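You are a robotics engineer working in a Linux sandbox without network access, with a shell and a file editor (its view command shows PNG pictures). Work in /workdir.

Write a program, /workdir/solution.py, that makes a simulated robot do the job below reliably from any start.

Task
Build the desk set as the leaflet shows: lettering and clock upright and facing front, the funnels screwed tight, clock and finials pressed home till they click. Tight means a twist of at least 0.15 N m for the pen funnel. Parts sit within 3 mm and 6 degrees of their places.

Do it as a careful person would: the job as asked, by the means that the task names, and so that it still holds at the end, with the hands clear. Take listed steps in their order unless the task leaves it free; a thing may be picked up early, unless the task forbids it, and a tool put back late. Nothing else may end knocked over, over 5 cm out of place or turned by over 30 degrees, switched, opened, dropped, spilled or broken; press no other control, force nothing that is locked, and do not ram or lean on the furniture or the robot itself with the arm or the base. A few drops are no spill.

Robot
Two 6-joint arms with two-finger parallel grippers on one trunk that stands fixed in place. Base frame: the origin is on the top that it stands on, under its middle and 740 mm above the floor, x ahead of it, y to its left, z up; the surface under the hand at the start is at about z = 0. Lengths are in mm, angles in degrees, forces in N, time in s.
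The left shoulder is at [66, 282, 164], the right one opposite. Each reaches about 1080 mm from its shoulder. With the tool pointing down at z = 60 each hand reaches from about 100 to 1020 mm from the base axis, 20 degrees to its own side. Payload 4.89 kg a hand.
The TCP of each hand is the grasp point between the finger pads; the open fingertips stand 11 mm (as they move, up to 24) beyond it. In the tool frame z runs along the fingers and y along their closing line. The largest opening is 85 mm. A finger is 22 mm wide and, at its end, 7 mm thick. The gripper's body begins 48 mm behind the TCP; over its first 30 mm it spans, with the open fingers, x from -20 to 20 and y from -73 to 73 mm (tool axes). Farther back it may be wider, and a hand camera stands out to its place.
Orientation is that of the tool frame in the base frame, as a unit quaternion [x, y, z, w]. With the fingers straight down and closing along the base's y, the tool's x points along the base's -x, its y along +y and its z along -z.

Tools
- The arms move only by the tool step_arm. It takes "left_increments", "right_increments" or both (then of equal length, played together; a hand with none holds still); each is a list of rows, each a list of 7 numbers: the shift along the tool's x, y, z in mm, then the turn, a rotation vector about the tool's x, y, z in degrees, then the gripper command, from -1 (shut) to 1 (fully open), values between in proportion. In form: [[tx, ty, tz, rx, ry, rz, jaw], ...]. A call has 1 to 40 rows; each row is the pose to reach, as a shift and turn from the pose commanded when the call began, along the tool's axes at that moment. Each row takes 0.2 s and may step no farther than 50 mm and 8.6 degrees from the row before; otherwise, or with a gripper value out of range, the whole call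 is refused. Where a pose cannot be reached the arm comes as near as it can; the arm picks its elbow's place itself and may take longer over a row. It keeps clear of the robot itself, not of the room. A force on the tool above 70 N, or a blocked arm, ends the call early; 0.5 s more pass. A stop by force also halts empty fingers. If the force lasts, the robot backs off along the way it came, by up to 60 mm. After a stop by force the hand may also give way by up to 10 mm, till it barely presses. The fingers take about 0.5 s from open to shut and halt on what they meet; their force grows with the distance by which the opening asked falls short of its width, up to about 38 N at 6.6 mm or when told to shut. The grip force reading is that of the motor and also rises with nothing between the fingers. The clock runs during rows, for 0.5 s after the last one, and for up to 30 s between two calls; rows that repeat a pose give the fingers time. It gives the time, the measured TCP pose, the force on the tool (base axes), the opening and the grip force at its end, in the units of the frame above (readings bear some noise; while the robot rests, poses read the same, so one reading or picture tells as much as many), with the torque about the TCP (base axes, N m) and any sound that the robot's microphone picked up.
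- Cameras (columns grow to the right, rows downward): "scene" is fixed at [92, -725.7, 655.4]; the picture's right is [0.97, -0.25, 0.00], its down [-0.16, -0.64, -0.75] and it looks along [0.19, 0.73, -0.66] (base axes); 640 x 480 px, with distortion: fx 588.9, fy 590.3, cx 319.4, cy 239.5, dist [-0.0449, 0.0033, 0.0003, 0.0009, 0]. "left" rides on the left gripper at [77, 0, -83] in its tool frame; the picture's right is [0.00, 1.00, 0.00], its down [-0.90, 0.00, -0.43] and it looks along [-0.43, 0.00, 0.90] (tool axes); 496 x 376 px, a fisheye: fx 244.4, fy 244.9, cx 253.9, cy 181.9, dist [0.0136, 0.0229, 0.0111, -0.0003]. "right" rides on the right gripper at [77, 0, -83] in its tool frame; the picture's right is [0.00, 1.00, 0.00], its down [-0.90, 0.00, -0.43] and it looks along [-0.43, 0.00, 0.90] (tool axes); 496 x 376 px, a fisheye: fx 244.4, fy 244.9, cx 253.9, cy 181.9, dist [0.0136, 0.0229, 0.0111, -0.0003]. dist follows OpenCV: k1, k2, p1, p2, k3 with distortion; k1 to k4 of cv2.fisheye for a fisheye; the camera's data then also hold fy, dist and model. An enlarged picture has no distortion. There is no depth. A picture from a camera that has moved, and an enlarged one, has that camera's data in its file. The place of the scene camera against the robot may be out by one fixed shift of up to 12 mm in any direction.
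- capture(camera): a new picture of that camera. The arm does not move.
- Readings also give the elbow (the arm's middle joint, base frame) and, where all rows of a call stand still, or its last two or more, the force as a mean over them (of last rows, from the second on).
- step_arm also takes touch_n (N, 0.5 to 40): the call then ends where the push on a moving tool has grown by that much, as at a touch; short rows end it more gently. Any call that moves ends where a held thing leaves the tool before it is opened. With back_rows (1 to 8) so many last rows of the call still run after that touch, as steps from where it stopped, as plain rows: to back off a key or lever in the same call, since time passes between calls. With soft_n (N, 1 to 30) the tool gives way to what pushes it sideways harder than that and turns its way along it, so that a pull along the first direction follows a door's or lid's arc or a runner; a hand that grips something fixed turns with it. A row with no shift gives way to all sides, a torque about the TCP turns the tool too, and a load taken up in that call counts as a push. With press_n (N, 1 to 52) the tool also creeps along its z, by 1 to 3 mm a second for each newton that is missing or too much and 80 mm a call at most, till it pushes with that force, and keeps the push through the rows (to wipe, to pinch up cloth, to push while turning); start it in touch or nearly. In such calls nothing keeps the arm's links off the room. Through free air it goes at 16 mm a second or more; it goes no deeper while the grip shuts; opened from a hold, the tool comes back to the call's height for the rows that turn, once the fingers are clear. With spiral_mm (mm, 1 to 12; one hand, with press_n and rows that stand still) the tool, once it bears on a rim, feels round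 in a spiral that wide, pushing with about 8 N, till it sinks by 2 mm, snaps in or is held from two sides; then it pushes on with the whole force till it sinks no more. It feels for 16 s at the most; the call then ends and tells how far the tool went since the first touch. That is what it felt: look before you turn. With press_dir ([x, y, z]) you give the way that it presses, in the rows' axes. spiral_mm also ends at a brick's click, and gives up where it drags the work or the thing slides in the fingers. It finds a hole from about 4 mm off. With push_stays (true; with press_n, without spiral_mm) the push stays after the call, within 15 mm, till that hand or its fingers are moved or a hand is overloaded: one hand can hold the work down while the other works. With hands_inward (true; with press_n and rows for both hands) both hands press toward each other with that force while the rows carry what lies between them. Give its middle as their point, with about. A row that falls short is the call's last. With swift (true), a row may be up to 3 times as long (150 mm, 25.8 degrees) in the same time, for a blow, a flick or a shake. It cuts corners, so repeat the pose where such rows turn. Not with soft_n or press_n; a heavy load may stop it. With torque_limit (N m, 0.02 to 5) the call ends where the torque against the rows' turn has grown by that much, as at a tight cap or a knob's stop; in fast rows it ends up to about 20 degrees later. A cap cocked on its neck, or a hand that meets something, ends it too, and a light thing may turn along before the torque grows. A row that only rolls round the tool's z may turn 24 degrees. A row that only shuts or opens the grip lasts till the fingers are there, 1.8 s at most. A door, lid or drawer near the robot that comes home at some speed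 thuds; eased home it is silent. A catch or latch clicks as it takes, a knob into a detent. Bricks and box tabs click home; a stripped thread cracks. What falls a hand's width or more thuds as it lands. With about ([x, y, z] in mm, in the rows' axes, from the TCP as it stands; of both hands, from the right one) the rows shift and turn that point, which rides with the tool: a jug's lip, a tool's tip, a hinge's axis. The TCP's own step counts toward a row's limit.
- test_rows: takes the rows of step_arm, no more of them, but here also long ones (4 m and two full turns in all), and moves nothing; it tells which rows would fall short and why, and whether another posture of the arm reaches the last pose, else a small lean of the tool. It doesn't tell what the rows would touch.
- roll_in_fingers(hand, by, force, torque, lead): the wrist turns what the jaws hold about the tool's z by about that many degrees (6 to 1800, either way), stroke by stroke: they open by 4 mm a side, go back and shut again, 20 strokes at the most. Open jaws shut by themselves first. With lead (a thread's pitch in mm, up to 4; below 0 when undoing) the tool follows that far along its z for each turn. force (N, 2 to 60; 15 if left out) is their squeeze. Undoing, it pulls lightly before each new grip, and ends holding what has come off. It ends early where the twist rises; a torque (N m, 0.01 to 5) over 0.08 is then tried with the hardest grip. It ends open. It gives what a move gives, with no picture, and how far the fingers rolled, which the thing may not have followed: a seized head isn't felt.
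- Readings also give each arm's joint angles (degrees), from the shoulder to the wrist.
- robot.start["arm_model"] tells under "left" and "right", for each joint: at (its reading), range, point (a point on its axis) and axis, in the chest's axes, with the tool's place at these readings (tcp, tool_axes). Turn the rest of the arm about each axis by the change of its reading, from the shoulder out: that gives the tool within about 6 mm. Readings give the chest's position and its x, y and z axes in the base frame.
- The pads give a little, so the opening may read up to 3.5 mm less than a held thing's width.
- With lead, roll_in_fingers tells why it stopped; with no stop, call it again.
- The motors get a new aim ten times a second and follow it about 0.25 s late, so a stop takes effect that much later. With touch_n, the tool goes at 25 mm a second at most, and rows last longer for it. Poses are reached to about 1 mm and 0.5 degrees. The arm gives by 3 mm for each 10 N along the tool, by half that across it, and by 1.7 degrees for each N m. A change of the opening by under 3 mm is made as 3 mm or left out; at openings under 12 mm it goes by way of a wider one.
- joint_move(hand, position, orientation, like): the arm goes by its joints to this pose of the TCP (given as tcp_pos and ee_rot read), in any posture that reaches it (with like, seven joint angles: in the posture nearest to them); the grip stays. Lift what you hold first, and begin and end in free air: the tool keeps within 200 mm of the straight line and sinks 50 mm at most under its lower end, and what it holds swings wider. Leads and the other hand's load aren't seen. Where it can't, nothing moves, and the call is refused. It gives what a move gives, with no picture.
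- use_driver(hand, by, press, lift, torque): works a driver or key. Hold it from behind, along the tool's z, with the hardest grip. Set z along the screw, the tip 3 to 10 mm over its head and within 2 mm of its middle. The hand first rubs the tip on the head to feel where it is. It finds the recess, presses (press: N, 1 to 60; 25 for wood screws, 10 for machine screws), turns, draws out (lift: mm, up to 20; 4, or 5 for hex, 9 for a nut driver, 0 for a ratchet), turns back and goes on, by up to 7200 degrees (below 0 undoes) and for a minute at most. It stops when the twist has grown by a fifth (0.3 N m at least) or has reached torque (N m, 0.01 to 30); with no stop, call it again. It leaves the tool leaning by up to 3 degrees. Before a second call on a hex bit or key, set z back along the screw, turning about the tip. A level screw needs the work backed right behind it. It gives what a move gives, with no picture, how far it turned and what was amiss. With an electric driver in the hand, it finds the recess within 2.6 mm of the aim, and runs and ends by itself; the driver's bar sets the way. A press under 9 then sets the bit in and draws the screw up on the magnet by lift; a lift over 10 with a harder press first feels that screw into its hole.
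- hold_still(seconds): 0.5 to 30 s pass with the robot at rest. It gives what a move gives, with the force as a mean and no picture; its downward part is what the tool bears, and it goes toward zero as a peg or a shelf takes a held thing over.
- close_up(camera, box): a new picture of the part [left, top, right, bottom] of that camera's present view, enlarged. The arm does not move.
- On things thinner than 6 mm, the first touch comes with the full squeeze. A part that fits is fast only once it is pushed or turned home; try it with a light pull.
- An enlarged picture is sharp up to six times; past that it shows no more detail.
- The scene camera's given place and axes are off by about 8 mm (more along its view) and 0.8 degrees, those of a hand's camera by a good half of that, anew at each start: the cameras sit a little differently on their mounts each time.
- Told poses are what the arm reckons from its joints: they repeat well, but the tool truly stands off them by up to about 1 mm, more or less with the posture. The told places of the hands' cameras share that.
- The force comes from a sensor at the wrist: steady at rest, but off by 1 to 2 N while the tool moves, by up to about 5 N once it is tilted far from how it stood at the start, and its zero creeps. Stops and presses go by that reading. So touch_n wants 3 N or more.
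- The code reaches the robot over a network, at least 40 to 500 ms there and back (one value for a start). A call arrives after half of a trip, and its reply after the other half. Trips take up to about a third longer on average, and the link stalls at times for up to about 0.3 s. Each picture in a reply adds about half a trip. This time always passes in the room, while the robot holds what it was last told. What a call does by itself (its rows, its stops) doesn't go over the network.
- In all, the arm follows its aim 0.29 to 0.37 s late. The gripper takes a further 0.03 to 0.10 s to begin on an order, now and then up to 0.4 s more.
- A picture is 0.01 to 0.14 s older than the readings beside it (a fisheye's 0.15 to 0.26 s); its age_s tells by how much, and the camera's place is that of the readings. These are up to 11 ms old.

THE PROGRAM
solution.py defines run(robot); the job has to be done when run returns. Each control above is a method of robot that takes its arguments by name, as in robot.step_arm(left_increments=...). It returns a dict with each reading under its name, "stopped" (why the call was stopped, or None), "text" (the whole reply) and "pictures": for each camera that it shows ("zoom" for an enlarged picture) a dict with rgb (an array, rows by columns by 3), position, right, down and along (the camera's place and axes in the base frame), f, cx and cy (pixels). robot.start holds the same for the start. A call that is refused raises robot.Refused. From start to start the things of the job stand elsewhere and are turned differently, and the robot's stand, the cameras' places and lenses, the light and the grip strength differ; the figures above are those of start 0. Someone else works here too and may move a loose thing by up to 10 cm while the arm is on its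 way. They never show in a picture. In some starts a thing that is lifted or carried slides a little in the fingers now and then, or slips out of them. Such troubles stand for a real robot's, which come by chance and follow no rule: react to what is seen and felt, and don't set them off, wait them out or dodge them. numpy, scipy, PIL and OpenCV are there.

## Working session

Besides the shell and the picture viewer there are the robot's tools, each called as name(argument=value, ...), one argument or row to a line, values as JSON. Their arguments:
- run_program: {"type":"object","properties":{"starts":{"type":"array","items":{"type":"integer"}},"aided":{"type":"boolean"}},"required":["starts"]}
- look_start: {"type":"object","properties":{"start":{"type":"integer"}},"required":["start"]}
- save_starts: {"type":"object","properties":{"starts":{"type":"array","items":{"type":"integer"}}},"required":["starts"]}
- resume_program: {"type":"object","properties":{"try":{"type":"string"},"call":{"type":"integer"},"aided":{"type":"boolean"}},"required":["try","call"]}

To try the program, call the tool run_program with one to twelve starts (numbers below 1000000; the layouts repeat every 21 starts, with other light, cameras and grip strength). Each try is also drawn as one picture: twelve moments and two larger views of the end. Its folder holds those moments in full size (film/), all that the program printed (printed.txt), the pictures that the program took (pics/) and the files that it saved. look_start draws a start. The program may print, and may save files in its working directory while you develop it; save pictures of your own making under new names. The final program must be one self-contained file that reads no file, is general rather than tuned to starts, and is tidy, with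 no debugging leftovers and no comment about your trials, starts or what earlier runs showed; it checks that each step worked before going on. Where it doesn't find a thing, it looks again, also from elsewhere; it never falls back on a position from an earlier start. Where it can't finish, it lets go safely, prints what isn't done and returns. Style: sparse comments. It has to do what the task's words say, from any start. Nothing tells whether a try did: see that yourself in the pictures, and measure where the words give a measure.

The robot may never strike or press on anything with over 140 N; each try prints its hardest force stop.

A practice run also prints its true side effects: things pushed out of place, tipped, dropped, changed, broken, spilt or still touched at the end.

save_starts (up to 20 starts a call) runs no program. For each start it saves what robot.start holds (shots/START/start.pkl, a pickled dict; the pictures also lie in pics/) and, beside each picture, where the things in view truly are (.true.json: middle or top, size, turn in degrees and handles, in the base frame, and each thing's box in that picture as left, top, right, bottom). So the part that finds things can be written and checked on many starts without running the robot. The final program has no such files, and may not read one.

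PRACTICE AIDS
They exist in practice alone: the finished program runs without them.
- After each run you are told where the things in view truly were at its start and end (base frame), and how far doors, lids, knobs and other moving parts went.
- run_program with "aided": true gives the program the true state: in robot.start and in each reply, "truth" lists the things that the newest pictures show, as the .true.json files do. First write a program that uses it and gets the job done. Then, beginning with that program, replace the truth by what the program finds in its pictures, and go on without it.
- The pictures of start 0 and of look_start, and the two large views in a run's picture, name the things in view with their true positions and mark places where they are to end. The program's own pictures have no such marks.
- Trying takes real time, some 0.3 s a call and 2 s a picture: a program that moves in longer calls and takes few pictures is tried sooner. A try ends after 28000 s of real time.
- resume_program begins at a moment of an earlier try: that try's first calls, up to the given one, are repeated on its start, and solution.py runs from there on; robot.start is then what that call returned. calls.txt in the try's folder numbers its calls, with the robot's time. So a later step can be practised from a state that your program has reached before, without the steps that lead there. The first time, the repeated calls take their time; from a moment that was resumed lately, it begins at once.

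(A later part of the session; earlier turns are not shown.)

run_program(
  starts=[16,13,15,24],
)

```text
start 16: the program ran to its end; ended at 3875 s after 1458 calls; force stops 0; side effects: none; picture: runs/038_start16/film.png
truly, at the start (base frame, mm): marble base middle [147.0, 172.0, 20.0], turned -155.0 degrees; brass rosette middle [380.0, 136.0, 5.0], turned 100.0 degrees; desk pen middle [367.0, 485.0, 81.0], turned -52.0 degrees; slotted pillar middle [247.0, 394.0, 51.0], turned -52.0 degrees; brass rosette middle [190.0, -40.0, 5.0], turned 45.0 degrees; desk pen middle [402.0, 444.0, 81.0], turned -52.0 degrees; slotted pillar middle [282.0, 350.0, 51.0], turned -142.0 degrees; engraved sign middle [324.0, 418.0, 41.0], turned -52.0 degrees; clock case middle [179.0, -167.0, 11.0], turned 44.0 degrees; pen funnel middle [417.0, 3.0, 42.0], turned -94.0 degrees; ball finial middle [277.0, 13.0, 25.0], turned -94.0 degrees; pen funnel middle [424.0, -60.0, 23.0], turned 121.0 degrees; ball finial middle [287.0, -44.0, 19.0], turned 147.0 degrees; clock insert middle [531.0, 470.0, 9.0], turned 164.0 degrees; trim board middle [345.0, -20.0, 11.0], turned -94.0 degrees; desk set leaflet middle [615.0, 61.0, 133.0], turned -91.0 degrees
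truly, at the end (base frame, mm): marble base middle [159.0, 162.0, 20.0], turned -154.0 degrees; brass rosette middle [380.0, 136.0, 5.0], turned 100.0 degrees; desk pen middle [367.0, 485.0, 81.0], turned -52.0 degrees; slotted pillar middle [247.0, 394.0, 51.0], turned -52.0 degrees; brass rosette middle [190.0, -40.0, 5.0], turned 45.0 degrees; desk pen middle [402.0, 444.0, 81.0], turned -52.0 degrees; slotted pillar middle [282.0, 350.0, 51.0], turned -142.0 degrees; engraved sign middle [324.0, 418.0, 41.0], turned -52.0 degrees; clock case middle [171.0, 139.0, 56.0], turned -154.0 degrees; pen funnel middle [417.0, 3.0, 42.0], turned -94.0 degrees; ball finial middle [277.0, 13.0, 25.0], turned -94.0 degrees; pen funnel middle [424.0, -60.0, 23.0], turned 121.0 degrees; ball finial middle [287.0, -44.0, 19.0], turned 147.0 degrees; clock insert middle [312.0, 101.0, 9.0], turned -79.0 degrees; pen refill middle [279.0, -322.0, 55.0], turned -90.0 degrees; pen refill middle [319.0, -322.0, 55.0], turned -90.0 degrees
 226 Trying again: the clock case slid in the fingers.
2064 Trying again: the clock slid in the fingers.
2351 Trying again: the other hand does not get behind the clock case.
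2381 Trying again: the other hand does not get behind the clock case.
3875 Not done: clock, pillar, pillar, sign, finial, finial, rosette, rosette, funnel, funnel, pen, pen.

start 13: the program ran to its end; ended at 1298 s after 532 calls; force stops 0; side effects: none; picture: runs/038_start13/film.png
truly, at the start (base frame, mm): marble base middle [260.0, -30.0, 20.0], turned -83.0 degrees; brass rosette middle [255.0, -340.0, 5.0], turned 123.0 degrees; desk pen middle [399.0, 255.0, 81.0], turned -82.0 degrees; slotted pillar middle [250.0, 236.0, 51.0], turned -82.0 degrees; brass rosette middle [358.0, -353.0, 5.0], turned -122.0 degrees; desk pen middle [408.0, 202.0, 81.0], turned -82.0 degrees; slotted pillar middle [258.0, 180.0, 51.0], turned -172.0 degrees; engraved sign middle [328.0, 219.0, 41.0], turned -82.0 degrees; clock case middle [403.0, 30.0, 11.0], turned -21.0 degrees; pen funnel middle [418.0, -213.0, 19.0], turned -46.0 degrees; ball finial middle [234.0, -205.0, 25.0], turned -90.0 degrees; pen funnel middle [390.0, -256.0, 23.0], turned 155.0 degrees; ball finial middle [247.0, -241.0, 19.0], turned -111.0 degrees; desk set leaflet middle [625.0, -49.0, 133.0], turned -89.0 degrees; desk set rack middle [328.0, 219.0, 18.0], turned -82.0 degrees; pen barrel middle [399.0, -469.0, 49.0], turned -90.0 degrees
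truly, at the end (base frame, mm): marble base middle [259.0, -30.0, 20.0], turned -83.0 degrees; brass rosette middle [267.0, 59.0, 27.0], turned 155.0 degrees; desk pen middle [287.0, -116.0, 122.0], turned -126.0 degrees; slotted pillar middle [231.0, -80.0, 39.0], turned 96.0 degrees; brass rosette middle [288.0, -115.0, 27.0], turned -120.0 degrees; desk pen middle [268.0, 61.0, 122.0], turned -114.0 degrees; slotted pillar middle [221.0, 12.0, 39.0], turned -83.0 degrees; engraved sign middle [226.0, -34.0, 43.0], turned -84.0 degrees; clock case middle [285.0, -27.0, 56.0], turned -84.0 degrees; pen funnel middle [267.0, 59.0, 61.0], turned 174.0 degrees; ball finial middle [221.0, 12.0, 75.0], turned -74.0 degrees; pen funnel middle [287.0, -115.0, 61.0], turned -164.0 degrees; ball finial middle [231.0, -80.0, 75.0], turned -46.0 degrees; clock insert middle [273.0, -28.0, 72.0], turned -84.0 degrees; pen barrel middle [279.0, -469.0, 49.0], turned -90.0 degrees; pen barrel middle [319.0, -469.0, 49.0], turned -90.0 degrees
1298 The desk set is built.

start 15: the program ran to its end; ended at 1043 s after 667 calls; force stops 0; side effects: none; picture: runs/038_start15/film.png
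truly, at the start (base frame, mm): marble base middle [160.0, 33.0, 20.0], turned 112.0 degrees; brass rosette middle [356.0, -277.0, 5.0], turned 33.0 degrees; desk pen middle [344.0, 262.0, 81.0], turned -97.0 degrees; slotted pillar middle [188.0, 266.0, 51.0], turned -90.0 degrees; brass rosette middle [51.0, -158.0, 5.0], turned 80.0 degrees; desk pen middle [340.0, 209.0, 81.0], turned -90.0 degrees; slotted pillar middle [188.0, 210.0, 51.0], turned 180.0 degrees; engraved sign middle [263.0, 237.0, 41.0], turned -90.0 degrees; clock case middle [348.0, 9.0, 11.0], turned -91.0 degrees; pen funnel middle [340.0, -152.0, 42.0], turned -90.0 degrees; ball finial middle [200.0, -151.0, 25.0], turned -90.0 degrees; pen funnel middle [359.0, -191.0, 23.0], turned 148.0 degrees; ball finial middle [200.0, -207.0, 25.0], turned -90.0 degrees; clock insert middle [256.0, 357.0, 9.0], turned 22.0 degrees; pen barrel middle [349.0, -419.0, 49.0], turned -90.0 degrees; pen refill middle [349.0, -472.0, 55.0], turned -90.0 degrees
truly, at the end (base frame, mm): marble base middle [160.0, 33.0, 20.0], turned 112.0 degrees; brass rosette middle [356.0, -277.0, 5.0], turned 33.0 degrees; desk pen middle [344.0, 262.0, 81.0], turned -97.0 degrees; slotted pillar middle [174.0, 88.0, 39.0], turned -68.0 degrees; brass rosette middle [51.0, -158.0, 5.0], turned 80.0 degrees; desk pen middle [340.0, 209.0, 81.0], turned -90.0 degrees; slotted pillar middle [210.0, 3.0, 39.0], turned 113.0 degrees; engraved sign middle [312.0, 76.0, 17.0], turned 111.0 degrees; clock case middle [136.0, 23.0, 56.0], turned 112.0 degrees; pen funnel middle [340.0, -152.0, 42.0], turned -90.0 degrees; ball finial middle [200.0, -151.0, 25.0], turned -90.0 degrees; pen funnel middle [359.0, -191.0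, 23.0], turned 148.0 degrees; ball finial middle [200.0, -207.0, 25.0], turned -90.0 degrees; clock insert middle [147.0, 28.0, 72.0], turned 112.0 degrees; pen barrel middle [269.0, -419.0, 49.0], turned -90.0 degrees; pen barrel middle [309.0, -419.0, 49.0], turned -90.0 degrees
  93 Trying again: the right camera does not see the sockets well enough.
 222 Trying again: the clock case is not where it was.
 657 Trying again: the sign does not find its slots.
 730 Trying again: the sign does not find its slots.
 765 Trying again: the sign does not go down.
 842 Trying again: the sign does not find its slots.
 925 Trying again: the sign does not find its slots.
 992 Trying again: the sign does not find its slots.
1029 Trying again: the sign does not go down.
1043 Not done: sign, finial, finial, rosette, rosette, funnel, funnel, pen, pen.

start 24: the program ran to its end; ended at 1335 s after 559 calls; force stops 0; side effects: none; picture: runs/038_start24/film.png
truly, at the start (base frame, mm): marble base middle [135.0, -31.0, 20.0], turned 86.0 degrees; brass rosette middle [448.0, -121.0, 5.0], turned 38.0 degrees; desk pen middle [350.0, 237.0, 81.0], turned -98.0 degrees; slotted pillar middle [202.0, 260.0, 51.0], turned -98.0 degrees; brass rosette middle [265.0, -367.0, 5.0], turned 14.0 degrees; desk pen middle [344.0, 183.0, 81.0], turned -98.0 degrees; slotted pillar middle [194.0, 204.0, 51.0], turned 172.0 degrees; engraved sign middle [272.0, 222.0, 41.0], turned -98.0 degrees; clock case middle [271.0, 67.0, 11.0], turned 5.0 degrees; pen funnel middle [384.0, -207.0, 42.0], turned -90.0 degrees; ball finial middle [259.0, -210.0, 19.0], turned 22.0 degrees; pen funnel middle [384.0, -263.0, 42.0], turned -90.0 degrees; ball finial middle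 [244.0, -263.0, 25.0], turned -90.0 degrees; clock insert middle [386.0, 68.0, 9.0], turned 61.0 degrees; desk set rack middle [272.0, 222.0, 18.0], turned -98.0 degrees; desk set leaflet middle [614.0, 36.0, 133.0], turned -93.0 degrees
truly, at the end (base frame, mm): marble base middle [134.0, -30.0, 20.0], turned 86.0 degrees; brass rosette middle [110.0, -116.0, 27.0], turned 11.0 degrees; desk pen middle [122.0, 60.0, 122.0], turned -140.0 degrees; slotted pillar middle [171.0, 14.0, 39.0], turned -94.0 degrees; brass rosette middle [121.0, 59.0, 27.0], turned 14.0 degrees; desk pen middle [110.0, -118.0, 122.0], turned -154.0 degrees; slotted pillar middle [165.0, -78.0, 39.0], turned 87.0 degrees; engraved sign middle [168.0, -32.0, 43.0], turned 86.0 degrees; clock case middle [108.0, -28.0, 56.0], turned 86.0 degrees; pen funnel middle [110.0, -117.0, 61.0], turned -140.0 degrees; ball finial middle [171.0, 14.0, 75.0], turned 156.0 degrees; pen funnel middle [122.0, 59.0, 61.0], turned -54.0 degrees; ball finial middle [165.0, -78.0, 75.0], turned -86.0 degrees; clock insert middle [119.0, -29.0, 72.0], turned 86.0 degrees; pen barrel middle [279.0, -469.0, 49.0], turned -90.0 degrees; pen barrel middle [319.0, -469.0, 49.0], turned -90.0 degrees
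1335 The desk set is built.
```

```bash
cd /workdir && cut -c1-190 runs/038_start16/log.txt | head -120
```

```text
  64 lens left 6 [-4.13  0.97 -1.53 -0.06 -0.4  -0.35] [148.35 172.17  -0.67] -154.85963708827376
  96 lens right 6 [4.11 0.51 2.38 0.07 0.3  0.34] [148.27 172.55   0.81] -154.72145644893186
  96 found [('base', 148, 172, 20), ('rack', 324, 419, 18), ('sign', 324, 419, 41), ('pillar', 248, 393, 51), ('pillar', 283, 350, 51), ('pen', 367, 483, 81), ('pen', 402, 442, 81), ('board'
 136   base [-0.29 -0.01 -0.46 -0.   -0.   -0.04] share 0.94
 140   feel None left 0.54 off [-0.2  -0.22 -0.55 -0.32 -0.07 -0.18] F [-1.  -0.3  2.7] 
 144   dragged None [-1.2  5.1  5.5] [ 0.12 -0.19 -0.1 ]
 171 found [('base', 160, 162, 19), ('rack', 325, 419, 18), ('sign', 325, 419, 41), ('pillar', 249, 393, 51), ('pillar', 283, 350, 51), ('pen', 367, 484, 81), ('pen', 402, 442, 81), ('board'
 171 ckpt 91 clock case
 209   examined clock case left [1.0] [-0.45 -1.07 -1.1 ]
 209   marks [ 3.    0.   -1.87  0.  ]
 209   at [ 180.28 -167.26    9.53] axis [-0.69  0.72  0.  ] yaw 44.0 share 0.97 True
 209 clock case left cost 76 tilt 70 to [ 130. -160.    0.]
 212   pre-grasp [-0.31  0.05 -0.29  0.05  0.01 -0.01] share 0.98
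 217   feel None left -0.04 off [-0.19 -0.64  0.03 -0.33  0.43  0.03] F [ 0.1 -0.2  0.1] 
 218   width 56.2 26.8 F [ 0.1 -0.7  3.2]
 221 ckpt 104 held clock case
 226   load [-6.01 -0.2   1.8   0.07  1.12 -0.  ] shares [0.35 0.26 0.82] 56.2
 226 Trying again: the clock case slid in the fingers.
 228 ckpt 108 clock case
 228 ckpt 108 held clock case
 230   load [-0.14 -0.01  0.15 -0.   -0.02 -0.  ] shares [0.91 0.82] 56.2
 233   feel None left 0.53 off [ 0.66 -0.35  0.16  0.01  0.29 -0.25] F [-0.9 -0.6 -1.1] 
 236 ckpt 114 clock case
 252   examined clock case left [0.99] [ 1.86  1.16 -1.61]
 252   marks [ 2.7   0.   -0.96  0.  ]
 252   at [ 131.7  -159.22   43.  ] axis [-0. -0.  1.] yaw 99.6 share 0.96 True
 252 clock case left cost 9 tilt 0 to place
 254   pre-grasp [ 0.04  0.4  -0.54  0.01 -0.03 -0.02] share 0.97
 258   feel None left 0.41 off [-0.18  0.23 -0.42 -0.23 -0.03 -0.03] F [ 0.  -0.7 -0.3] 
 260   width 56.2 26.2 F [-0.2 -0.1  2.7]
 262 ckpt 128 held clock case
 268   base [ 0.31 -0.28 -0.51 -0.    0.   -0.06] share 1.00
 269   load [-1.37 -0.18 -0.01  0.08 -0.05 -0.03] shares [0.86 0.8 ] 56.2
 269   base [-0.13 -0.16 -0.33 -0.01 -0.   -0.02] share 0.98
 272   above [-0.06  0.62 -0.22  0.02 -0.1  -0.07]
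 273   above [-0.16 -0.32 -0.02  0.02 -0.1  -0.07]
 276   slid None False short -0.68 [-0.21 -0.9   0.68 -0.14 -0.14 -0.07] F [ 0.5 -0.3  7.9] 
 279   verify clock case [-0.22  0.53 -1.06 -0.26 -0.09  0.16] share 0.88 cover 0.69
 279 ckpt 140 clock
 298   examined clock left [1.0] [ 0.39  0.21 -0.8 ]
 298   at [531.83 469.56   8.4 ] axis [-0.  0.  1.] yaw 163.9 share 0.99 True
 298 clock left cost 99 tilt 0 to [390. 204.   0.]
 316   pre-grasp [-0.48 -0.12 -0.04 -0.08  0.    0.04] share 1.00
 320   feel None left 0.38 off [ 0.49  0.69 -0.42  0.39  0.13  0.11] F [ 0.4  0.1 -0.2] 
 322   width 44.6 26.7 F [0.6 0.2 0.2]
 324 ckpt 154 held clock
 327   load [-0.05 -0.23  0.1  -0.03  0.05 -0.5 ] shares [0.83 0.76] 44.6
 331   feel None left 0.26 off [ 0.05 -0.19 -0.25 -0.03  0.08  0.09] F [0.2 0.  2.9] 
 334 ckpt 160 clock
 360   examined clock right [0.99] [1.27 0.65 1.45]
 360   at [391.17 204.54   9.56] axis [ 0. -0.  1.] yaw 160.0 share 0.98 True
 360 clock right cost 97 tilt 0 to [390. 204.   0.]
 374   pre-grasp [ 0.06 -0.05  0.16 -0.12 -0.03 -0.01] share 0.99
 378   feel None left 0.56 off [ 0.14 -0.14 -0.56  0.15 -0.16  0.2 ] F [ 0.  -0.1 -0.3] 
 379   width 44.6 27.0 F [ 0.6 -0.3  2.5]
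 382 ckpt 174 held clock
 383   load [-0.91  0.31 -0.54 -0.38 -0.06  0.22] shares [0.78 0.71] 44.6
 387   feel stopped in row 5 (right hand): the force on the tool changed by as much as was asked; the commanded pose now lies on the row's line, as far along as the tool got left 2.54 off [-
 390 ckpt 180 clock
 403   examined clock right [0.99] [1.32 1.1  1.28]
 403   at [390.87 204.99   9.46] axis [-0.  0.  1.] yaw 160.7 share 0.98 True
 403 clock right cost 97 tilt 0 to [390. 204.   0.]
 417   pre-grasp [ 0.07 -0.12  0.12 -0.09 -0.01  0.01] share 0.98
 420   feel None left -0.52 off [ 0.5  -0.27  0.51  0.02  0.08  0.47] F [-0.2 -0.1 -0.1] 
 422   width 44.6 27.2 F [-0.2 -0.1  0. ]
 424 ckpt 191 held clock
 426   load [-1.19  0.29 -0.86 -0.36 -0.07 -0.01] shares [0.78 0.71 0.72] 44.6
 430   feel stopped in row 5 (right hand): the force on the tool changed by as much as was asked; the commanded pose now lies on the row's line, as far along as the tool got left 2.40 off [ 
 433 ckpt 197 clock
 447   examined clock right [0.99] [0.5  1.04 1.2 ]
 447   at [390.38 205.53   9.39] axis [-0. -0.  1.] yaw 160.9 share 0.99 True
 447 clock right cost 97 tilt 0 to [390. 204.   0.]
 459   pre-grasp [-0.04  0.12  0.33 -0.08 -0.02 -0.01] share 0.99
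 463   feel None left -0.04 off [0.45 0.19 0.04 0.01 0.08 0.05] F [-0.3  0.   0. ] 
 465   width 44.6 27.2 F [-0.4  0.   0.3]
 468 ckpt 208 held clock
 469   load [-0.7   0.36 -0.37 -0.21 -0.01 -0.02] shares [0.78 0.74] 44.6
 473   feel stopped in row 5 (right hand): the force on the tool changed by as much as was asked; the commanded pose now lies on the row's line, as far along as the tool got left 2.38 off [-
 476 ckpt 214 clock
 504   examined clock left [0.99] [ 1.26 -0.05 -0.32]
 504   at [391.13 203.82   8.13] axis [-0. -0.  1.] yaw 159.9 share 0.98 True
 504 clock left cost 97 tilt 0 to [390. 204.   0.]
 517   pre-grasp [ 0.23  0.03  0.   -0.09  0.14 -0.03] share 0.99
 521   feel None left 0.06 off [ 0.31  0.3  -0.04  0.05 -0.28 -0.23] F [ 0.9 -0.6 -0.7] 
 522   width 44.3 26.6 F [ 0.7 -0.7 -0.7]
 525 ckpt 227 held clock
 526   load [-0.75 -0.21 -0.38 -0.08  0.08  0.55] shares [0.88 0.79] 44.3
 530   feel None left 0.43 off [ 0.32  0.07 -0.42  0.06  0.27  0.01] F [-0.2  0.  -0.5] 
 533 ckpt 233 clock
 546   examined clock left [0.99] [ 1.45 -0.45 -0.3 ]
 546   at [391.74 203.66   8.16] axis [-0. -0.  1.] yaw 160.3 share 0.97 True
 546 clock left cost 97 tilt 0 to [390. 204.   0.]
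 562   pre-grasp [ 0.06  0.   -0.1  -0.12  0.05  0.02] share 0.98
 566   feel None left -0.21 off [-0.54  0.07  0.19  0.11  0.24  0.27] F [ 0.3 -0.3 -0.4] 
 567   width 44.6 27.0 F [ 0.2  0.  -0.6]
 570 ckpt 244 held clock
 571   load [-0.81 -0.23 -0.82 -0.36 -0.07  0.08] shares [0.8  0.76] 44.6
 575   feel None left 0.34 off [ 0.33  0.33 -0.38  0.49 -0.1   0.04] F [-0.8  0.3  1.5] 
 578 ckpt 250 clock
 591   examined clock left [0.98] [ 1.18  0.08 -0.43]
 591   at [391.45 204.27   8.07] axis [-0. -0.  1.] yaw 160.4 share 0.98 True
 591 clock left cost 97 tilt 0 to [390. 204.   0.]
 604   pre-grasp [-0.07  0.03 -0.03 -0.11 -0.01  0.04] share 0.99
 608   feel None left 0.02 off [-0.05 -0.18 -0.03 -0.1   0.1  -0.24] F [-0.4 -0.4 -0.4] 
 609   width 44.6 27.2 F [-0.5 -0.2 -0.2]
 611 ckpt 261 held clock
 613   load [-0.18 -0.24 -0.39 -0.14 -0.04  0.22] shares [0.8  0.71] 44.6
 617   feel stopped in row 5 (left hand): the force on the tool changed by as much as was asked; the commanded pose now lies on the row's line, as far along as the tool got left 0.42 off [ 0
 620 ckpt 267 clock
 635   examined clock left [0.99] [ 1.3  -0.32 -0.22]
 635   at [391.28 203.99   8.22] axis [-0. -0.  1.] yaw 160.5 share 0.98 True
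 635 clock left cost 97 tilt 0 to [390. 204.   0.]
 648   pre-grasp [ 0.06 -0.19 -0.2  -0.09  0.08 -0.  ] share 0.99
 652   feel None left -0.55 off [ 0.12  0.3   0.54  0.06 -0.22  0.14] F [ 0.3 -0.3 -0.3] 
 653   width 44.3 26.8 F [-0.2  0.2 -0.2]
 656 ckpt 278 held clock
 657   load [-0.52 -0.26 -0.5  -0.09 -0.01  0.68] shares [0.89 0.8 ] 44.3
 660   feel None left 0.49 off [ 0.62  0.4  -0.52 -0.06  0.18 -0.18] F [-0.2  0.1  0.4] 
 663 ckpt 284 clock
 679   examined clock left [0.99] [ 1.38 -0.29 -0.42]
```

```bash
cd /workdir && cut -c1-190 runs/038_start15/log.txt | grep -n "" | sed -n '1,14p'; grep -n "sign" runs/038_start15/log.txt | head -5
```

```text
1:  60 lens left 6 [-2.08 -1.94  1.74 -0.21  0.03  0.5 ] [159.79  33.07   0.29] 112.35478492024048
2:  93 Trying again: the right camera does not see the sockets well enough.
3: 153 lens left 6 [-2.06 -2.3   2.2  -0.23  0.01  0.48] [159.82  33.03  -0.25] 112.29562487530691
4: 187 lens right 6 [ -9.16  -0.27 -10.21   0.07  -0.43  -0.06] [158.86  32.69   0.87] 112.36853014363452
5: 187 found [('base', 159, 33, 20), ('rack', 263, 237, 18), ('sign', 263, 237, 41), ('pillar', 188, 266, 51), ('pillar', 187, 210, 51), ('pen', 343, 262, 81), ('pen', 339, 209, 81), ('board',
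6: 187 ckpt 117 clock case
7: 222   examined clock case left [0.0] [-0.12  0.93  0.46]
8: 222 Trying again: the clock case is not where it was.
9: 246 found [('base', 160, 33, 20), ('rack', 263, 237, 18), ('sign', 263, 237, 41), ('pillar', 188, 266, 51), ('pillar', 187, 210, 51), ('pen', 343, 262, 80), ('pen', 339, 209, 81), ('board',
10: 246 ckpt 151 clock case
11: 277   examined clock case right [1.0] [-0.61  0.11  0.65]
12: 277   marks [-2.18  0.    3.    0.  ]
13: 277   at [354.87  72.29  10.99] axis [ 1.    0.08 -0.  ] yaw -85.7 share 0.93 True
14: 277 clock case right cost 72 tilt 70 to [364.  74.   0.]
5: 187 found [('base', 159, 33, 20), ('rack', 263, 237, 18), ('sign', 263, 237, 41), ('pillar', 188, 266, 51), ('pillar', 187, 210, 51), ('pen', 343, 262, 81), ('pen', 339, 209, 81), ('board', 268, -178, 6), ("neighbour's work", 272, -428, 18), ('leaflet', 476, -2, 42), ('clock case', 348, 9, 11), ('rosette', 355, -277, 4), ('finial', 199, -208, 23), ('rosette', 49, -157, 4), ('finial', 198, -151, 24), ('clock', 255, 357, 8), ('funnel', 339, -151, 41), ('funnel', 358, -191, 24)] missing []
9: 246 found [('base', 160, 33, 20), ('rack', 263, 237, 18), ('sign', 263, 237, 41), ('pillar', 188, 266, 51), ('pillar', 187, 210, 51), ('pen', 343, 262, 80), ('pen', 339, 209, 81), ('board', 268, -178, 6), ("neighbour's work", 272, -428, 18), ('leaflet', 476, -2, 42), ('clock case', 355, 72, 11), ('rosette', 355, -277, 4), ('rosette', 49, -157, 4), ('finial', 199, -208, 23), ('finial', 198, -152, 24), ('funnel', 339, -151, 42), ('clock', 255, 357, 8), ('funnel', 358, -191, 23)] missing []
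107: 548 ckpt 301 sign
108: 560   examined sign right [np.float64(0.96)] [-1.18 -0.3   0.25]
111: 560 sign right cost 6 tilt 0 to place
```

```bash
cd /workdir && grep -h "lens " runs/03[4-8]_start15/log.txt runs/034_start15/printed.txt | cut -c1-150; echo; grep -h " lens " runs/0[23]*/log.txt runs/0[23]*/printed.txt | cut -c1-70 | sort -u -k2 | head -70; sed -n 107,200p runs/038_start15/log.txt | cut -c1-170
```

```text
  57 lens left 6 [-2.02 -2.32  2.04 -0.22  0.08  0.4 ] [159.93  33.    -0.24] 112.43660081514922
  89 lens right 6 [ -9.37   0.21 -10.21   0.07  -0.47  -0.06] [158.97  32.61   1.14] 112.37374984674442
  60 lens left 6 [-2.08 -1.94  1.74 -0.21  0.03  0.5 ] [159.79  33.07   0.29] 112.35478492024048
 153 lens left 6 [-2.06 -2.3   2.2  -0.23  0.01  0.48] [159.82  33.03  -0.25] 112.29562487530691
 187 lens right 6 [ -9.16  -0.27 -10.21   0.07  -0.43  -0.06] [158.86  32.69   0.87] 112.36853014363452

  59 lens left 6 [ 0.06 -5.5  -7.   -0.74 -0.02 -0.3 ] [215.2   10.78 
  58 lens left 6 [ 0.19 -5.16 -3.34 -0.27 -0.19  0.32] [291.03 -62.1  
  58 lens left 6 [ 0.21 -5.03 -3.56 -0.27 -0.21  0.32] [290.97 -62.1  
  58 lens left 6 [ 0.43 -5.42 -7.44 -0.75 -0.1  -0.24] [215.26  10.82 
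  68 lens left 6 [ 0.94 -0.96 -1.31  0.68 -0.22  0.04] [193.35 -58.36 
  64 lens left 6 [ 1.07  0.11  2.3   0.14 -0.02 -0.3 ] [ 158.1  -128.0
  59 lens left 6 [ 2.25  5.38  1.92 -0.02 -0.31 -0.49] [293.21  10.84 
  58 lens left 6 [ 2.27  5.32  1.92 -0.   -0.31 -0.52] [293.32  10.91 
  75 lens left 6 [ 2.44  1.89 -7.69 -0.33 -0.27  0.02] [214.62 -80.5  
  75 lens left 6 [ 2.45  1.62 -7.34 -0.34 -0.27 -0.05] [214.47 -80.47 
  77 lens left 6 [ 2.9   0.84 -5.62  0.28  0.01 -0.58] [227.27 -89.68 
  58 lens left 6 [ 2.93  2.75 -3.29  0.14 -0.27 -0.07] [242.6  -13.24 
  78 lens left 6 [ 2.95  0.88 -5.66  0.29 -0.06 -0.44] [227.36 -89.67 
  58 lens left 6 [ 3.    2.7  -2.84  0.18 -0.23 -0.21] [242.56 -13.03 
  73 lens left 6 [ 3.57 -0.6  -3.06 -0.06  0.02  0.06] [134.81 -30.54 
  84 lens left 6 [-0.44  0.11  0.85  0.47 -0.49  0.07] [ 274.24 -119.0
  67 lens left 6 [-0.44  0.89 -6.07  0.15  0.02 -0.08] [260.31 -29.66 
  65 lens left 6 [-0.5   0.66 -5.92  0.14  0.05 -0.13] [260.33 -29.56 
  64 lens left 6 [-0.71  2.36 -3.28 -0.04  0.21 -0.22] [217.15 -57.6  
  62 lens left 6 [-0.8   0.21 -0.38  0.11  0.12 -0.2 ] [275.02 -18.99 
  72 lens left 6 [-1.44  1.24  5.77  0.09  0.31  0.14] [ 195.05 -114.3
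  75 lens left 6 [-1.57  4.27  6.13  0.25  0.21 -0.54] [179.79 -92.22 
  57 lens left 6 [-2.02 -2.32  2.04 -0.22  0.08  0.4 ] [159.93  33.   
 153 lens left 6 [-2.06 -2.3   2.2  -0.23  0.01  0.48] [159.82  33.03 
  60 lens left 6 [-2.08 -1.94  1.74 -0.21  0.03  0.5 ] [159.79  33.07 
  64 lens left 6 [-4.13  0.97 -1.53 -0.06 -0.4  -0.35] [148.35 172.17 
  61 lens left 6 [-4.37  0.91 -1.61 -0.09 -0.33 -0.42] [148.51 172.23 
  72 lens left 6 [-5.97 -1.   -4.81  0.1   0.14 -0.04] [274.5  -20.72 
  89 lens right 6 [  3.18  -4.99 -11.77   0.17  -0.14   0.32] [292.58 
  89 lens right 6 [  3.49  -5.22 -11.37   0.13  -0.22   0.36] [292.58 
 187 lens right 6 [ -9.16  -0.27 -10.21   0.07  -0.43  -0.06] [158.86 
  89 lens right 6 [ -9.37   0.21 -10.21   0.07  -0.47  -0.06] [158.97 
  88 lens right 6 [ 0.74 -2.78  6.04  0.23 -0.24  0.16] [242.18 -13.19
  88 lens right 6 [ 0.88 -2.65  6.    0.25 -0.26  0.15] [242.17 -13.2 
  90 lens right 6 [ 0.92 -0.    5.48  0.07  0.05 -0.63] [214.62  11.57
  89 lens right 6 [ 1.01 -0.01  5.28  0.11  0.   -0.59] [214.63  11.5 
 107 lens right 6 [ 1.48  0.3  -3.87  0.33  0.05  0.11] [275.44 -20.83
  97 lens right 6 [ 1.96 -0.42 10.11 -0.01  0.32  0.13] [ 157.9  -128.
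 101 lens right 6 [ 2.01 -1.43  1.15 -0.14 -0.57  0.25] [192.07 -58.33
 108 lens right 6 [ 3.27 -1.05 -3.95 -0.15 -0.51  0.41] [ 195.22 -114.
 122 lens right 6 [ 3.78 -3.37  4.02 -0.19  0.13 -0.38] [ 274.91 -120.
  98 lens right 6 [-0.04  0.57 -2.77 -0.23 -0.06  0.16] [259.65 -29.98
 102 lens right 6 [-0.07  0.4  -2.65 -0.26 -0.11  0.21] [259.7  -29.85
 110 lens right 6 [-0.44 -3.02 -9.17 -0.46 -0.23  0.56] [214.8  -80.45
 110 lens right 6 [-0.48 -2.77 -9.69 -0.46 -0.21  0.61] [214.8  -80.34
 112 lens right 6 [-0.89 -2.14  5.91 -0.19  0.23  0.21] [133.78 -31.2 
 113 lens right 6 [-1.91  4.    0.86 -0.01 -0.09  0.3 ] [226.77 -89.24
 114 lens right 6 [-2.11  4.    0.66  0.03 -0.03  0.33] [226.77 -89.27
  93 lens right 6 [-2.2  -2.26  0.83  0.47 -0.13  0.54] [273.88 -20.08
  96 lens right 6 [-2.75  1.05 -3.95 -0.28 -0.06  0.03] [217.14 -57.82
 113 lens right 6 [-2.75  3.01 10.66 -0.22  0.17 -0.25] [179.39 -92.36
  88 lens right 6 [-2.94  0.17  1.32 -0.39 -0.    0.7 ] [291.2  -61.29
  88 lens right 6 [-3.16  0.01  1.44 -0.45  0.06  0.72] [291.18 -61.26
  92 lens right 6 [4.1  0.45 2.72 0.1  0.27 0.35] [148.45 172.58   0.4
  96 lens right 6 [4.11 0.51 2.38 0.07 0.3  0.34] [148.27 172.55   0.8
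 548 ckpt 301 sign
 560   examined sign right [np.float64(0.96)] [-1.18 -0.3   0.25]
 560   marks [1.5 0. ]
 560   at [261.39 237.01  41.43] axis [-0.01  0.    1.  ] yaw -90.5 share 0.99 False
 560 sign right cost 6 tilt 0 to place
 566   pre-grasp [-0.02 -0.1  -0.1  -0.33  0.13  0.06] share 0.99
 570   feel None left 0.00 off [-0.56 -0.06 -0.01 -0.18 -0.15  0.22] F [ 0.3 -0.3  0.3] 
 571   width 2.0 31.9 F [1.8 0.  0.4]
 574 ckpt 314 held sign
 580   base [ 0.5   0.05 -0.31  0.    0.    0.03] share 0.87
 580   host [-0.14 -0.02  0.01 -0.1   0.78  0.48] share 0.84
 580   host [ 0.15  0.12 -0.01  0.05  0.15 -1.02] share 0.91
 582   load [ 0.4   0.54 -0.   -0.01 -0.   -1.17] shares [0.67 0.56] 2.0
 582   base [-0.21 -0.14 -0.15 -0.   -0.    0.03] share 0.97
 582   host [-0.21  0.01  0.03 -0.09  0.84  0.38] share 0.46
 582   host [ 0.02  0.29 -0.09  0.19 -0.15 -0.97] share 0.89
 589   feel stopped in row 20 (right hand): the force on the tool changed by as much as was asked; the commanded pose now lies on the row's line, as far along as the tool
 590   gauge -0.5091490555743778
 594   load [-0.04  0.31 -0.   -0.02 -0.   -0.62] shares [0.64 0.55] 2.0
 594   base [-0.14 -0.02 -0.02  0.   -0.01 -0.01] share 0.89
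 594   host [-0.25  0.09  0.06 -0.06  0.87  0.48] share 0.46
 594   host [-0.09  0.42 -0.14  0.37 -0.03 -0.96] share 0.91
 594   corner 1 0 [40.65  0.4   2.48]
 596   load [ 0.86  0.1  -0.   -0.06  0.01 -0.12] shares [0.63 0.61] 2.0
 596   base [ 0.1   0.32 -0.16  0.   -0.   -0.01] share 0.85
 596   host [-0.21  0.01  0.03 -0.08  0.86  0.34] share 0.46
 596   host [-0.12  0.37 -0.16  0.32 -0.07 -0.86] share 0.91
 596   corner 1 0 [42.37 -0.26  1.82]
 598   load [-0.33  0.06 -0.   -1.76 -0.05  0.12] shares [0.6  0.61] 2.0
 598   base [ 0.01 -0.13 -0.05  0.   -0.    0.  ] share 0.89
 598   host [-0.2   0.09  0.03 -0.04  0.81  0.34] share 0.46
 598   host [-0.09  0.43 -0.15  0.37 -0.06 -0.98] share 0.92
 598   corner 1 0 [40.03 -1.39  1.58]
 601   dip None [39.94 -1.36 -2.92] [0.1 0.2 0.3] [-0.01  0.03  0.  ]
 604   base [ 0.15 -0.11  0.12  0.    0.01  0.01] share 0.86
 604   host [-0.2   0.01  0.03 -0.09  0.8   0.28] share 0.46
 604   host [-0.09 -0.13 -0.15  0.83 -0.28 -0.66] share 0.83
 604   corner -1 0 [-42.23   0.46   1.74]
 606   base [-0.07  0.13  0.07  0.01  0.01 -0.  ] share 0.94
 606   host [-0.2   0.01  0.03 -0.09  0.8   0.28] share 0.46
 606   host [-0.06 -0.23 -0.16  1.08 -0.3  -0.46] share 0.77
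 606   corner -1 0 [-42.19  -0.65   1.74]
 608   base [0.07 0.02 0.07 0.   0.01 0.  ] share 0.91
 608   host [-0.2   0.01  0.03 -0.09  0.8   0.29] share 0.46
 608   host [ 0.19 -0.32 -0.19  1.49 -0.85 -0.44] share 0.76
 608   corner -1 0 [-41.2    0.29   1.57]
 610   dip stopped in row 7 ( [-41.27   0.75  -0.44] [0.6 0.6 0.8] [-0.08 -0.01 -0.02]
 612   base [-0.26 -0.22  0.11  0.    0.01  0.01] share 0.89
 612   host [-0.2   0.01  0.03 -0.09  0.8   0.3 ] share 0.46
 612   host [ 0.14 -0.26 -0.17  1.53 -0.65 -0.34] share 0.74
 612   corner -1 0.55 [-41.25  -0.28   1.54]
 614   base [ 0.07  0.17 -0.13  0.    0.   -0.  ] share 0.85
 614   host [-0.2   0.01  0.03 -0.09  0.8   0.29] share 0.46
 614   host [ 0.17 -0.33 -0.15  1.45 -0.79 -0.26] share 0.76
 614   corner -1 0.55 [-42.3    0.52   2.09]
 617   dip stopped in row 11  [-42.47   0.44  -0.36] [0.7 0.7 0.6] [-0.1   0.07 -0.01]
 619   base [-0.06  0.09 -0.06  0.    0.   -0.01] share 0.84
 619   host [-0.2   0.01  0.03 -0.09  0.8   0.28] share 0.46
 619   host [ 0.15 -0.39 -0.19  1.55 -0.79 -0.14] share 0.75
 619   corner -1 -0.55 [-41.39  -0.47   1.3 ]
 621   dip stopped in row 6 ( [-40.58  -0.29  -0.12] [1.1 0.9 0.9] [-0.1   0.04 -0.03]
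 623   base [ 0.13 -0.08  0.06  0.    0.01  0.03] share 0.84
 623   host [-0.2   0.01  0.03 -0.09  0.8   0.3 ] share 0.46
 623   host [ 0.15 -0.33 -0.2   1.53 -0.83 -0.2 ] share 0.74
 623   corner -1 0 [-42.13   0.2    1.71]
 625   dip stopped in row 8 ( [-41.07  -0.44  -0.36] [0.7 0.5 0.3] [-0.03  0.02 -0.03]
 627   base [-0.04 -0.06 -0.06  0.    0.   -0.03] share 0.86
 627   host [-0.2   0.01  0.03 -0.09  0.8   0.28] share 0.46
 627   host [ 0.09 -0.43 -0.18  1.42 -0.74 -0.14] share 0.74
 627   corner -1 1.1 [-42.41   1.37   1.57]
 629   base [-0.24  0.1  -0.01  0.    0.    0.01] share 0.95
 629   host [-0.2   0.01  0.03 -0.09  0.8   0.28] share 0.46
 629   host [ 0.15 -0.32 -0.17  1.47 -0.78 -0.19] share 0.74
 629   corner -1 1.1 [-41.     0.82   1.72]
 631   base [0.29 0.03 0.06 0.   0.01 0.01] share 0.83
 631   host [-0.2   0.01  0.03 -0.09  0.8   0.28] share 0.46
 631   host [ 0.05 -0.45 -0.18  1.39 -0.65 -0.16] share 0.73
 631   corner -1 1.1 [-42.19   0.84   2.59]
 634   dip stopped in row 9 ( [-41.75   0.86  -0.13] [0.6 0.9 0.9] [-0.07  0.04 -0.02]
 635   base [ 0.02 -0.05 -0.07  0.    0.   -0.01] share 0.93
 635   host [-0.2   0.01  0.03 -0.09  0.8   0.29] share 0.46
 635   host [ 0.18 -0.37 -0.17  1.48 -0.84 -0.37] share 0.76
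 635   corner -1 -1.1 [-41.58  -0.68   1.13]
 637   base [-0.13 -0.23  0.05  0.    0.   -0.  ] share 0.79
 637   host [-0.2   0.01  0.03 -0.09  0.8   0.29] share 0.46
 637   host [ 0.08 -0.51 -0.19  1.44 -0.73 -0.09] share 0.74
 637   corner -1 -1.1 [-41.32  -0.55   1.97]
 639   base [ 0.18  0.28 -0.02  0.    0.    0.02] share 0.85
 639   host [-0.2   0.01  0.03 -0.09  0.8   0.28] share 0.46
 639   host [ 0.09 -0.42 -0.18  1.53 -0.59 -0.02] share 0.75
 639   corner -1 -1.1 [-42.22  -1.2    2.64]
 642   dip stopped in row 10  [-42.18  -1.36  -0.33] [0.4 0.8 0.3] [-0.09  0.03 -0.02]
 644   base [-0.22 -0.14  0.05  0.    0.01 -0.03] share 0.92
 644   host [-0.2   0.01  0.03 -0.09  0.8   0.28] share 0.46
```

```bash
cd /workdir && ./py dev/show.py 038_start15 | tr ',' '\n' | grep -n "sign" | head -30 | tr '\n' ' '; cat dev/show.py; sed -n 200,420p runs/038_start15/log.txt | grep -vE " base | host " | cut -c1-170
```

```text
90: '089 sign' 91: '090 sign' 92: '091 sign pre' 93: '092 sign seat' 94: '093 sign near' 95: '094 sign corner' 96: '095 sign corner' 97: '096 sign corner' 98: '097 sign corner' 99: '098 sign corner' 100: '099 sign corner' 101: '100 sign corner' 102: '101 sign corner' 103: '102 sign corner' 104: '103 sign corner' 105: '104 sign corner' 106: '105 sign corner' 107: '106 sign corner' 108: '107 sign corner' 109: '108 sign corner' 110: '109 sign corner' 111: '110 sign corner' 112: '111 sign corner' 113: '112 sign corner' 114: '113 sign corner' 115: '114 sign seat' 116: '115 sign near' 117: '116 sign corner' 118: '117 sign corner' 119: '118 sign corner' from load import *
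KINDS={k.name:k for k in vars(S).values() if isinstance(k,Kind)}
def things_of(v):
    out=[]
    for n,T,sunk,held in v.extra['things']:
        t=Thing(KINDS[n],T,sunk); t.isheld=held; t.oriented=True; out.append(t)
    return out
def pic(v,lines=True):
    im=np.ascontiguousarray(np.uint8(np.clip(v.balanced*170,0,255)))
    if lines:
        ts=[t for t in things_of(v) if t.kind not in (RACK,BOARD,NEXT_DOOR,LEAFLET) and v.shows(t.middle,-100)]
        for t in ts:
            for piece,P,at,n,_ in outline(v,v.camera,t.T,t,(np.zeros(im.shape[:2],np.uint8),)*2):
                for a in at[::2]: cv2.circle(im,np.int32(a*8).tolist(),5,(0,255,255),-1,cv2.LINE_AA,3)
    return im
if __name__=='__main__':
    V,H=load(sys.argv[1] if sys.argv[1].endswith('pkl') else glob.glob(f'/workdir/runs/{sys.argv[1]}*')[0]+'/x.pkl')
    if len(sys.argv)<3: print(list(V)); sys.exit()
    ks=list(V); sel=[]
    for a in sys.argv[2].split(','):
        if '-' in a: x,y=a.split('-'); sel+=ks[int(x):int(y)+1]
        else: sel.append(ks[int(a)])
    lines=not(len(sys.argv)>3 and sys.argv[3]=='raw')
    mont([pic(V[k],lines) for k in sel],'/tmp/o.png',cols=min(len(sel),3 if len(sel)<10 else 4),names=sel)
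 644   corner -1 1.6 [-40.49   1.11   1.85]
 646   corner -1 1.6 [-41.71   2.27   1.4 ]
 648   corner -1 1.6 [-41.91   1.59   2.63]
 651   dip stopped in row 12  [-41.78   1.15  -0.3 ] [0.4 0.9 0.4] [-0.16  0.02 -0.02]
 653   corner -1 -1.6 [-41.14  -1.65   0.22]
 655   dip stopped in row 7 ( [-40.92  -1.59  -0.44] [0.9 0.7 0.4] [-0.08  0.06 -0.03]
 657 Trying again: the sign does not find its slots.
 658 ckpt 376 sign
 658 ckpt 376 held sign
 662   load [-0.4   0.03 -0.   -0.06  0.    0.06] shares [0.73 0.67] 2.0
 670   feel stopped in row 28 (right hand): the force on the tool changed by as much as was asked; the commanded pose now lies on the row's line, as far along as the tool
 671   gauge -6.357796475349403
 675   load [ 0.25 -0.03  0.   -0.08  0.01  0.  ] shares [0.73 0.7 ] 2.0
 675   corner 1 0 [40.52  0.34  1.94]
 677   load [-0.15 -0.    0.   -0.06 -0.   -0.01] shares [0.75 0.7  0.6 ] 2.0
 677   corner 1 0 [40.83 -0.43  1.75]
 679   load [ 0.04  0.    0.   -0.07  0.    0.01] shares [0.75 0.65 0.66] 2.0
 679   corner 1 0 [41.24  0.01  1.9 ]
 682   dip None [41.11 -0.04 -3.6 ] [ 0.5  0.3 -0.1] [-0.06  0.06 -0.01]
 685   corner -1 0 [-41.31   0.09   5.36]
 687   corner -1 0 [-41.28  -0.57   1.34]
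 689   corner -1 0 [-41.75  -0.04   1.49]
 691   dip stopped in row 6 ( [-41.7   -0.2    0.78] [0.7 0.9 1.1] [-0.08  0.07 -0.02]
 693   corner -1 0.55 [-40.45   0.6    1.52]
 694   dip stopped in row 3 ( [-40.46   0.46   0.64] [0.6 0.7 0.6] [-0.04  0.04 -0.02]
 696   corner -1 -0.55 [-41.45  -0.37   1.75]
 698   dip stopped in row 5 ( [-40.84  -0.27   0.72] [0.3 0.5 0.7] [-0.09  0.07 -0.02]
 700   corner -1 0 [-41.9    0.44   1.43]
 702   corner -1 0 [-41.43   0.16   2.29]
 704   dip stopped in row 9 ( [-41.15  -0.78   0.74] [0.4 0.8 0.6] [-0.09  0.11 -0.02]
 706   corner -1 1.1 [-41.95   2.44   1.89]
 708   corner -1 1.1 [-41.38   0.17   1.86]
 710   corner -1 1.1 [-41.96   1.54   1.68]
 712   dip stopped in row 6 ( [-41.19   1.26   0.59] [0.3 0.3 1.3] [-0.03  0.08 -0.01]
 714   corner -1 -1.1 [-41.66  -1.06   1.32]
 716   dip stopped in row 6 ( [-41.93  -0.68   0.81] [0.8 0.3 1.1] [-0.11  0.11 -0.03]
 717   corner -1 1.6 [-41.23   1.07   1.19]
 719   corner -1 1.6 [-41.51   0.78   1.41]
 721   corner -1 1.6 [-42.56   2.22   2.15]
 724   dip stopped in row 7 ( [-41.79   2.77   0.77] [0.7 0.4 1. ] [-0.08  0.08 -0.01]
 725   corner -1 -1.6 [-41.78  -1.44   2.31]
 728   dip stopped in row 7 ( [-41.72  -1.81   0.77] [0.9 1.  0.2] [-0.16  0.15 -0.02]
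 730 Trying again: the sign does not find its slots.
 731 ckpt 433 sign
 731 ckpt 433 held sign
 734   load [ 1.36 -0.08  0.   -0.07 -0.01 -0.14] shares [0.72 0.63] 2.0
 740   feel stopped in row 13 (right hand): the force on the tool changed by as much as was asked; the commanded pose now lies on the row's line, as far along as the tool
 741   gauge 4.848790674247187
 745   load [ 0.06 -0.04 -0.   -0.04 -0.    0.04] shares [0.74 0.64] 2.0
 745   corner 1 0 [40.99 -0.05  1.98]
 748   dip None [40.95 -0.15 -3.92] [0.3 1.  0.4] [-0.12  0.04 -0.01]
 751   corner -1 0 [-42.4   -0.41   1.44]
 753   corner -1 0 [-41.72   0.56   2.23]
 755   corner -1 0 [-41.49  -0.71   1.43]
 758   dip None [-42.05  -1.04  -3.54] [0.4 0.9 0.1] [-0.12  0.09 -0.01]
 763   down [  1.84  -0.86 -29.79  -0.08  -0.91   0.11] [0.3 0.9 0.2]
 765 Trying again: the sign does not go down.
 766 ckpt 459 sign
 766 ckpt 459 held sign
 770   load [ 0.24 -0.01 -0.   -0.08 -0.   -0.04] shares [0.75 0.66] 2.0
 778   feel stopped in row 28 (right hand): the force on the tool changed by as much as was asked; the commanded pose now lies on the row's line, as far along as the tool
 779   gauge -5.943192563997176
 783   load [ 0.31 -0.03  0.   -0.08 -0.   -0.02] shares [0.79 0.77 0.41] 2.0
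 783   corner 1 0 [41.03  0.5   2.44]
 785   load [ 0.05  0.    0.   -0.03  0.   -0.07] shares [0.85 0.74] 2.0
 785   corner 1 0 [41.14 -0.58  2.16]
 787   load [ 0.   -0.05 -0.    0.02 -0.01  0.08] shares [0.77 0.74] 2.0
 787   corner 1 0 [41.2   0.25  1.77]
 790   dip None [40.57  0.29 -3.53] [0.9 0.6 0.3] [-0.08  0.12 -0.02]
 793   corner -1 0 [-41.57  -0.29   2.07]
 795   corner -1 0 [-41.75  -0.26   1.97]
 797   corner -1 0 [-42.12   0.05   1.81]
 800   dip stopped in row 6 ( [-42.19  -0.1    0.25] [0.7 1.2 0.1] [-0.16  0.09  0.  ]
 801   corner -1 0.55 [-41.41   1.54   1.29]
 803   corner -1 0.55 [-42.31   0.52   2.39]
 806   dip stopped in row 9 ( [-41.94   0.09   0.08] [0.3 0.4 1.3] [-0.02  0.03 -0.01]
 808   corner -1 -0.55 [-41.83  -0.69   1.53]
 810   dip stopped in row 8 ( [-41.74  -0.16  -0.07] [0.1 0.8 0.8] [-0.07  0.05 -0.02]
 812   corner -1 0 [-40.48  -0.72   1.35]
 814   corner -1 0 [-42.52  -0.22   2.52]
 816   dip stopped in row 8 ( [-42.55  -0.01   0.25] [0.6 0.9 1.1] [-0.11  0.1   0.  ]
 818   corner -1 1.1 [-41.07   0.97   1.72]
 820   dip stopped in row 8 ( [-41.27   1.12   0.13] [0.  0.9 1.1] [-0.16 -0.01 -0.01]
 822   corner -1 -1.1 [-40.97  -1.52   0.88]
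```

```bash
cd /workdir && ./py dev/show.py 038_start15 92,93,94,96,97,99
```

```text
(no output)
```

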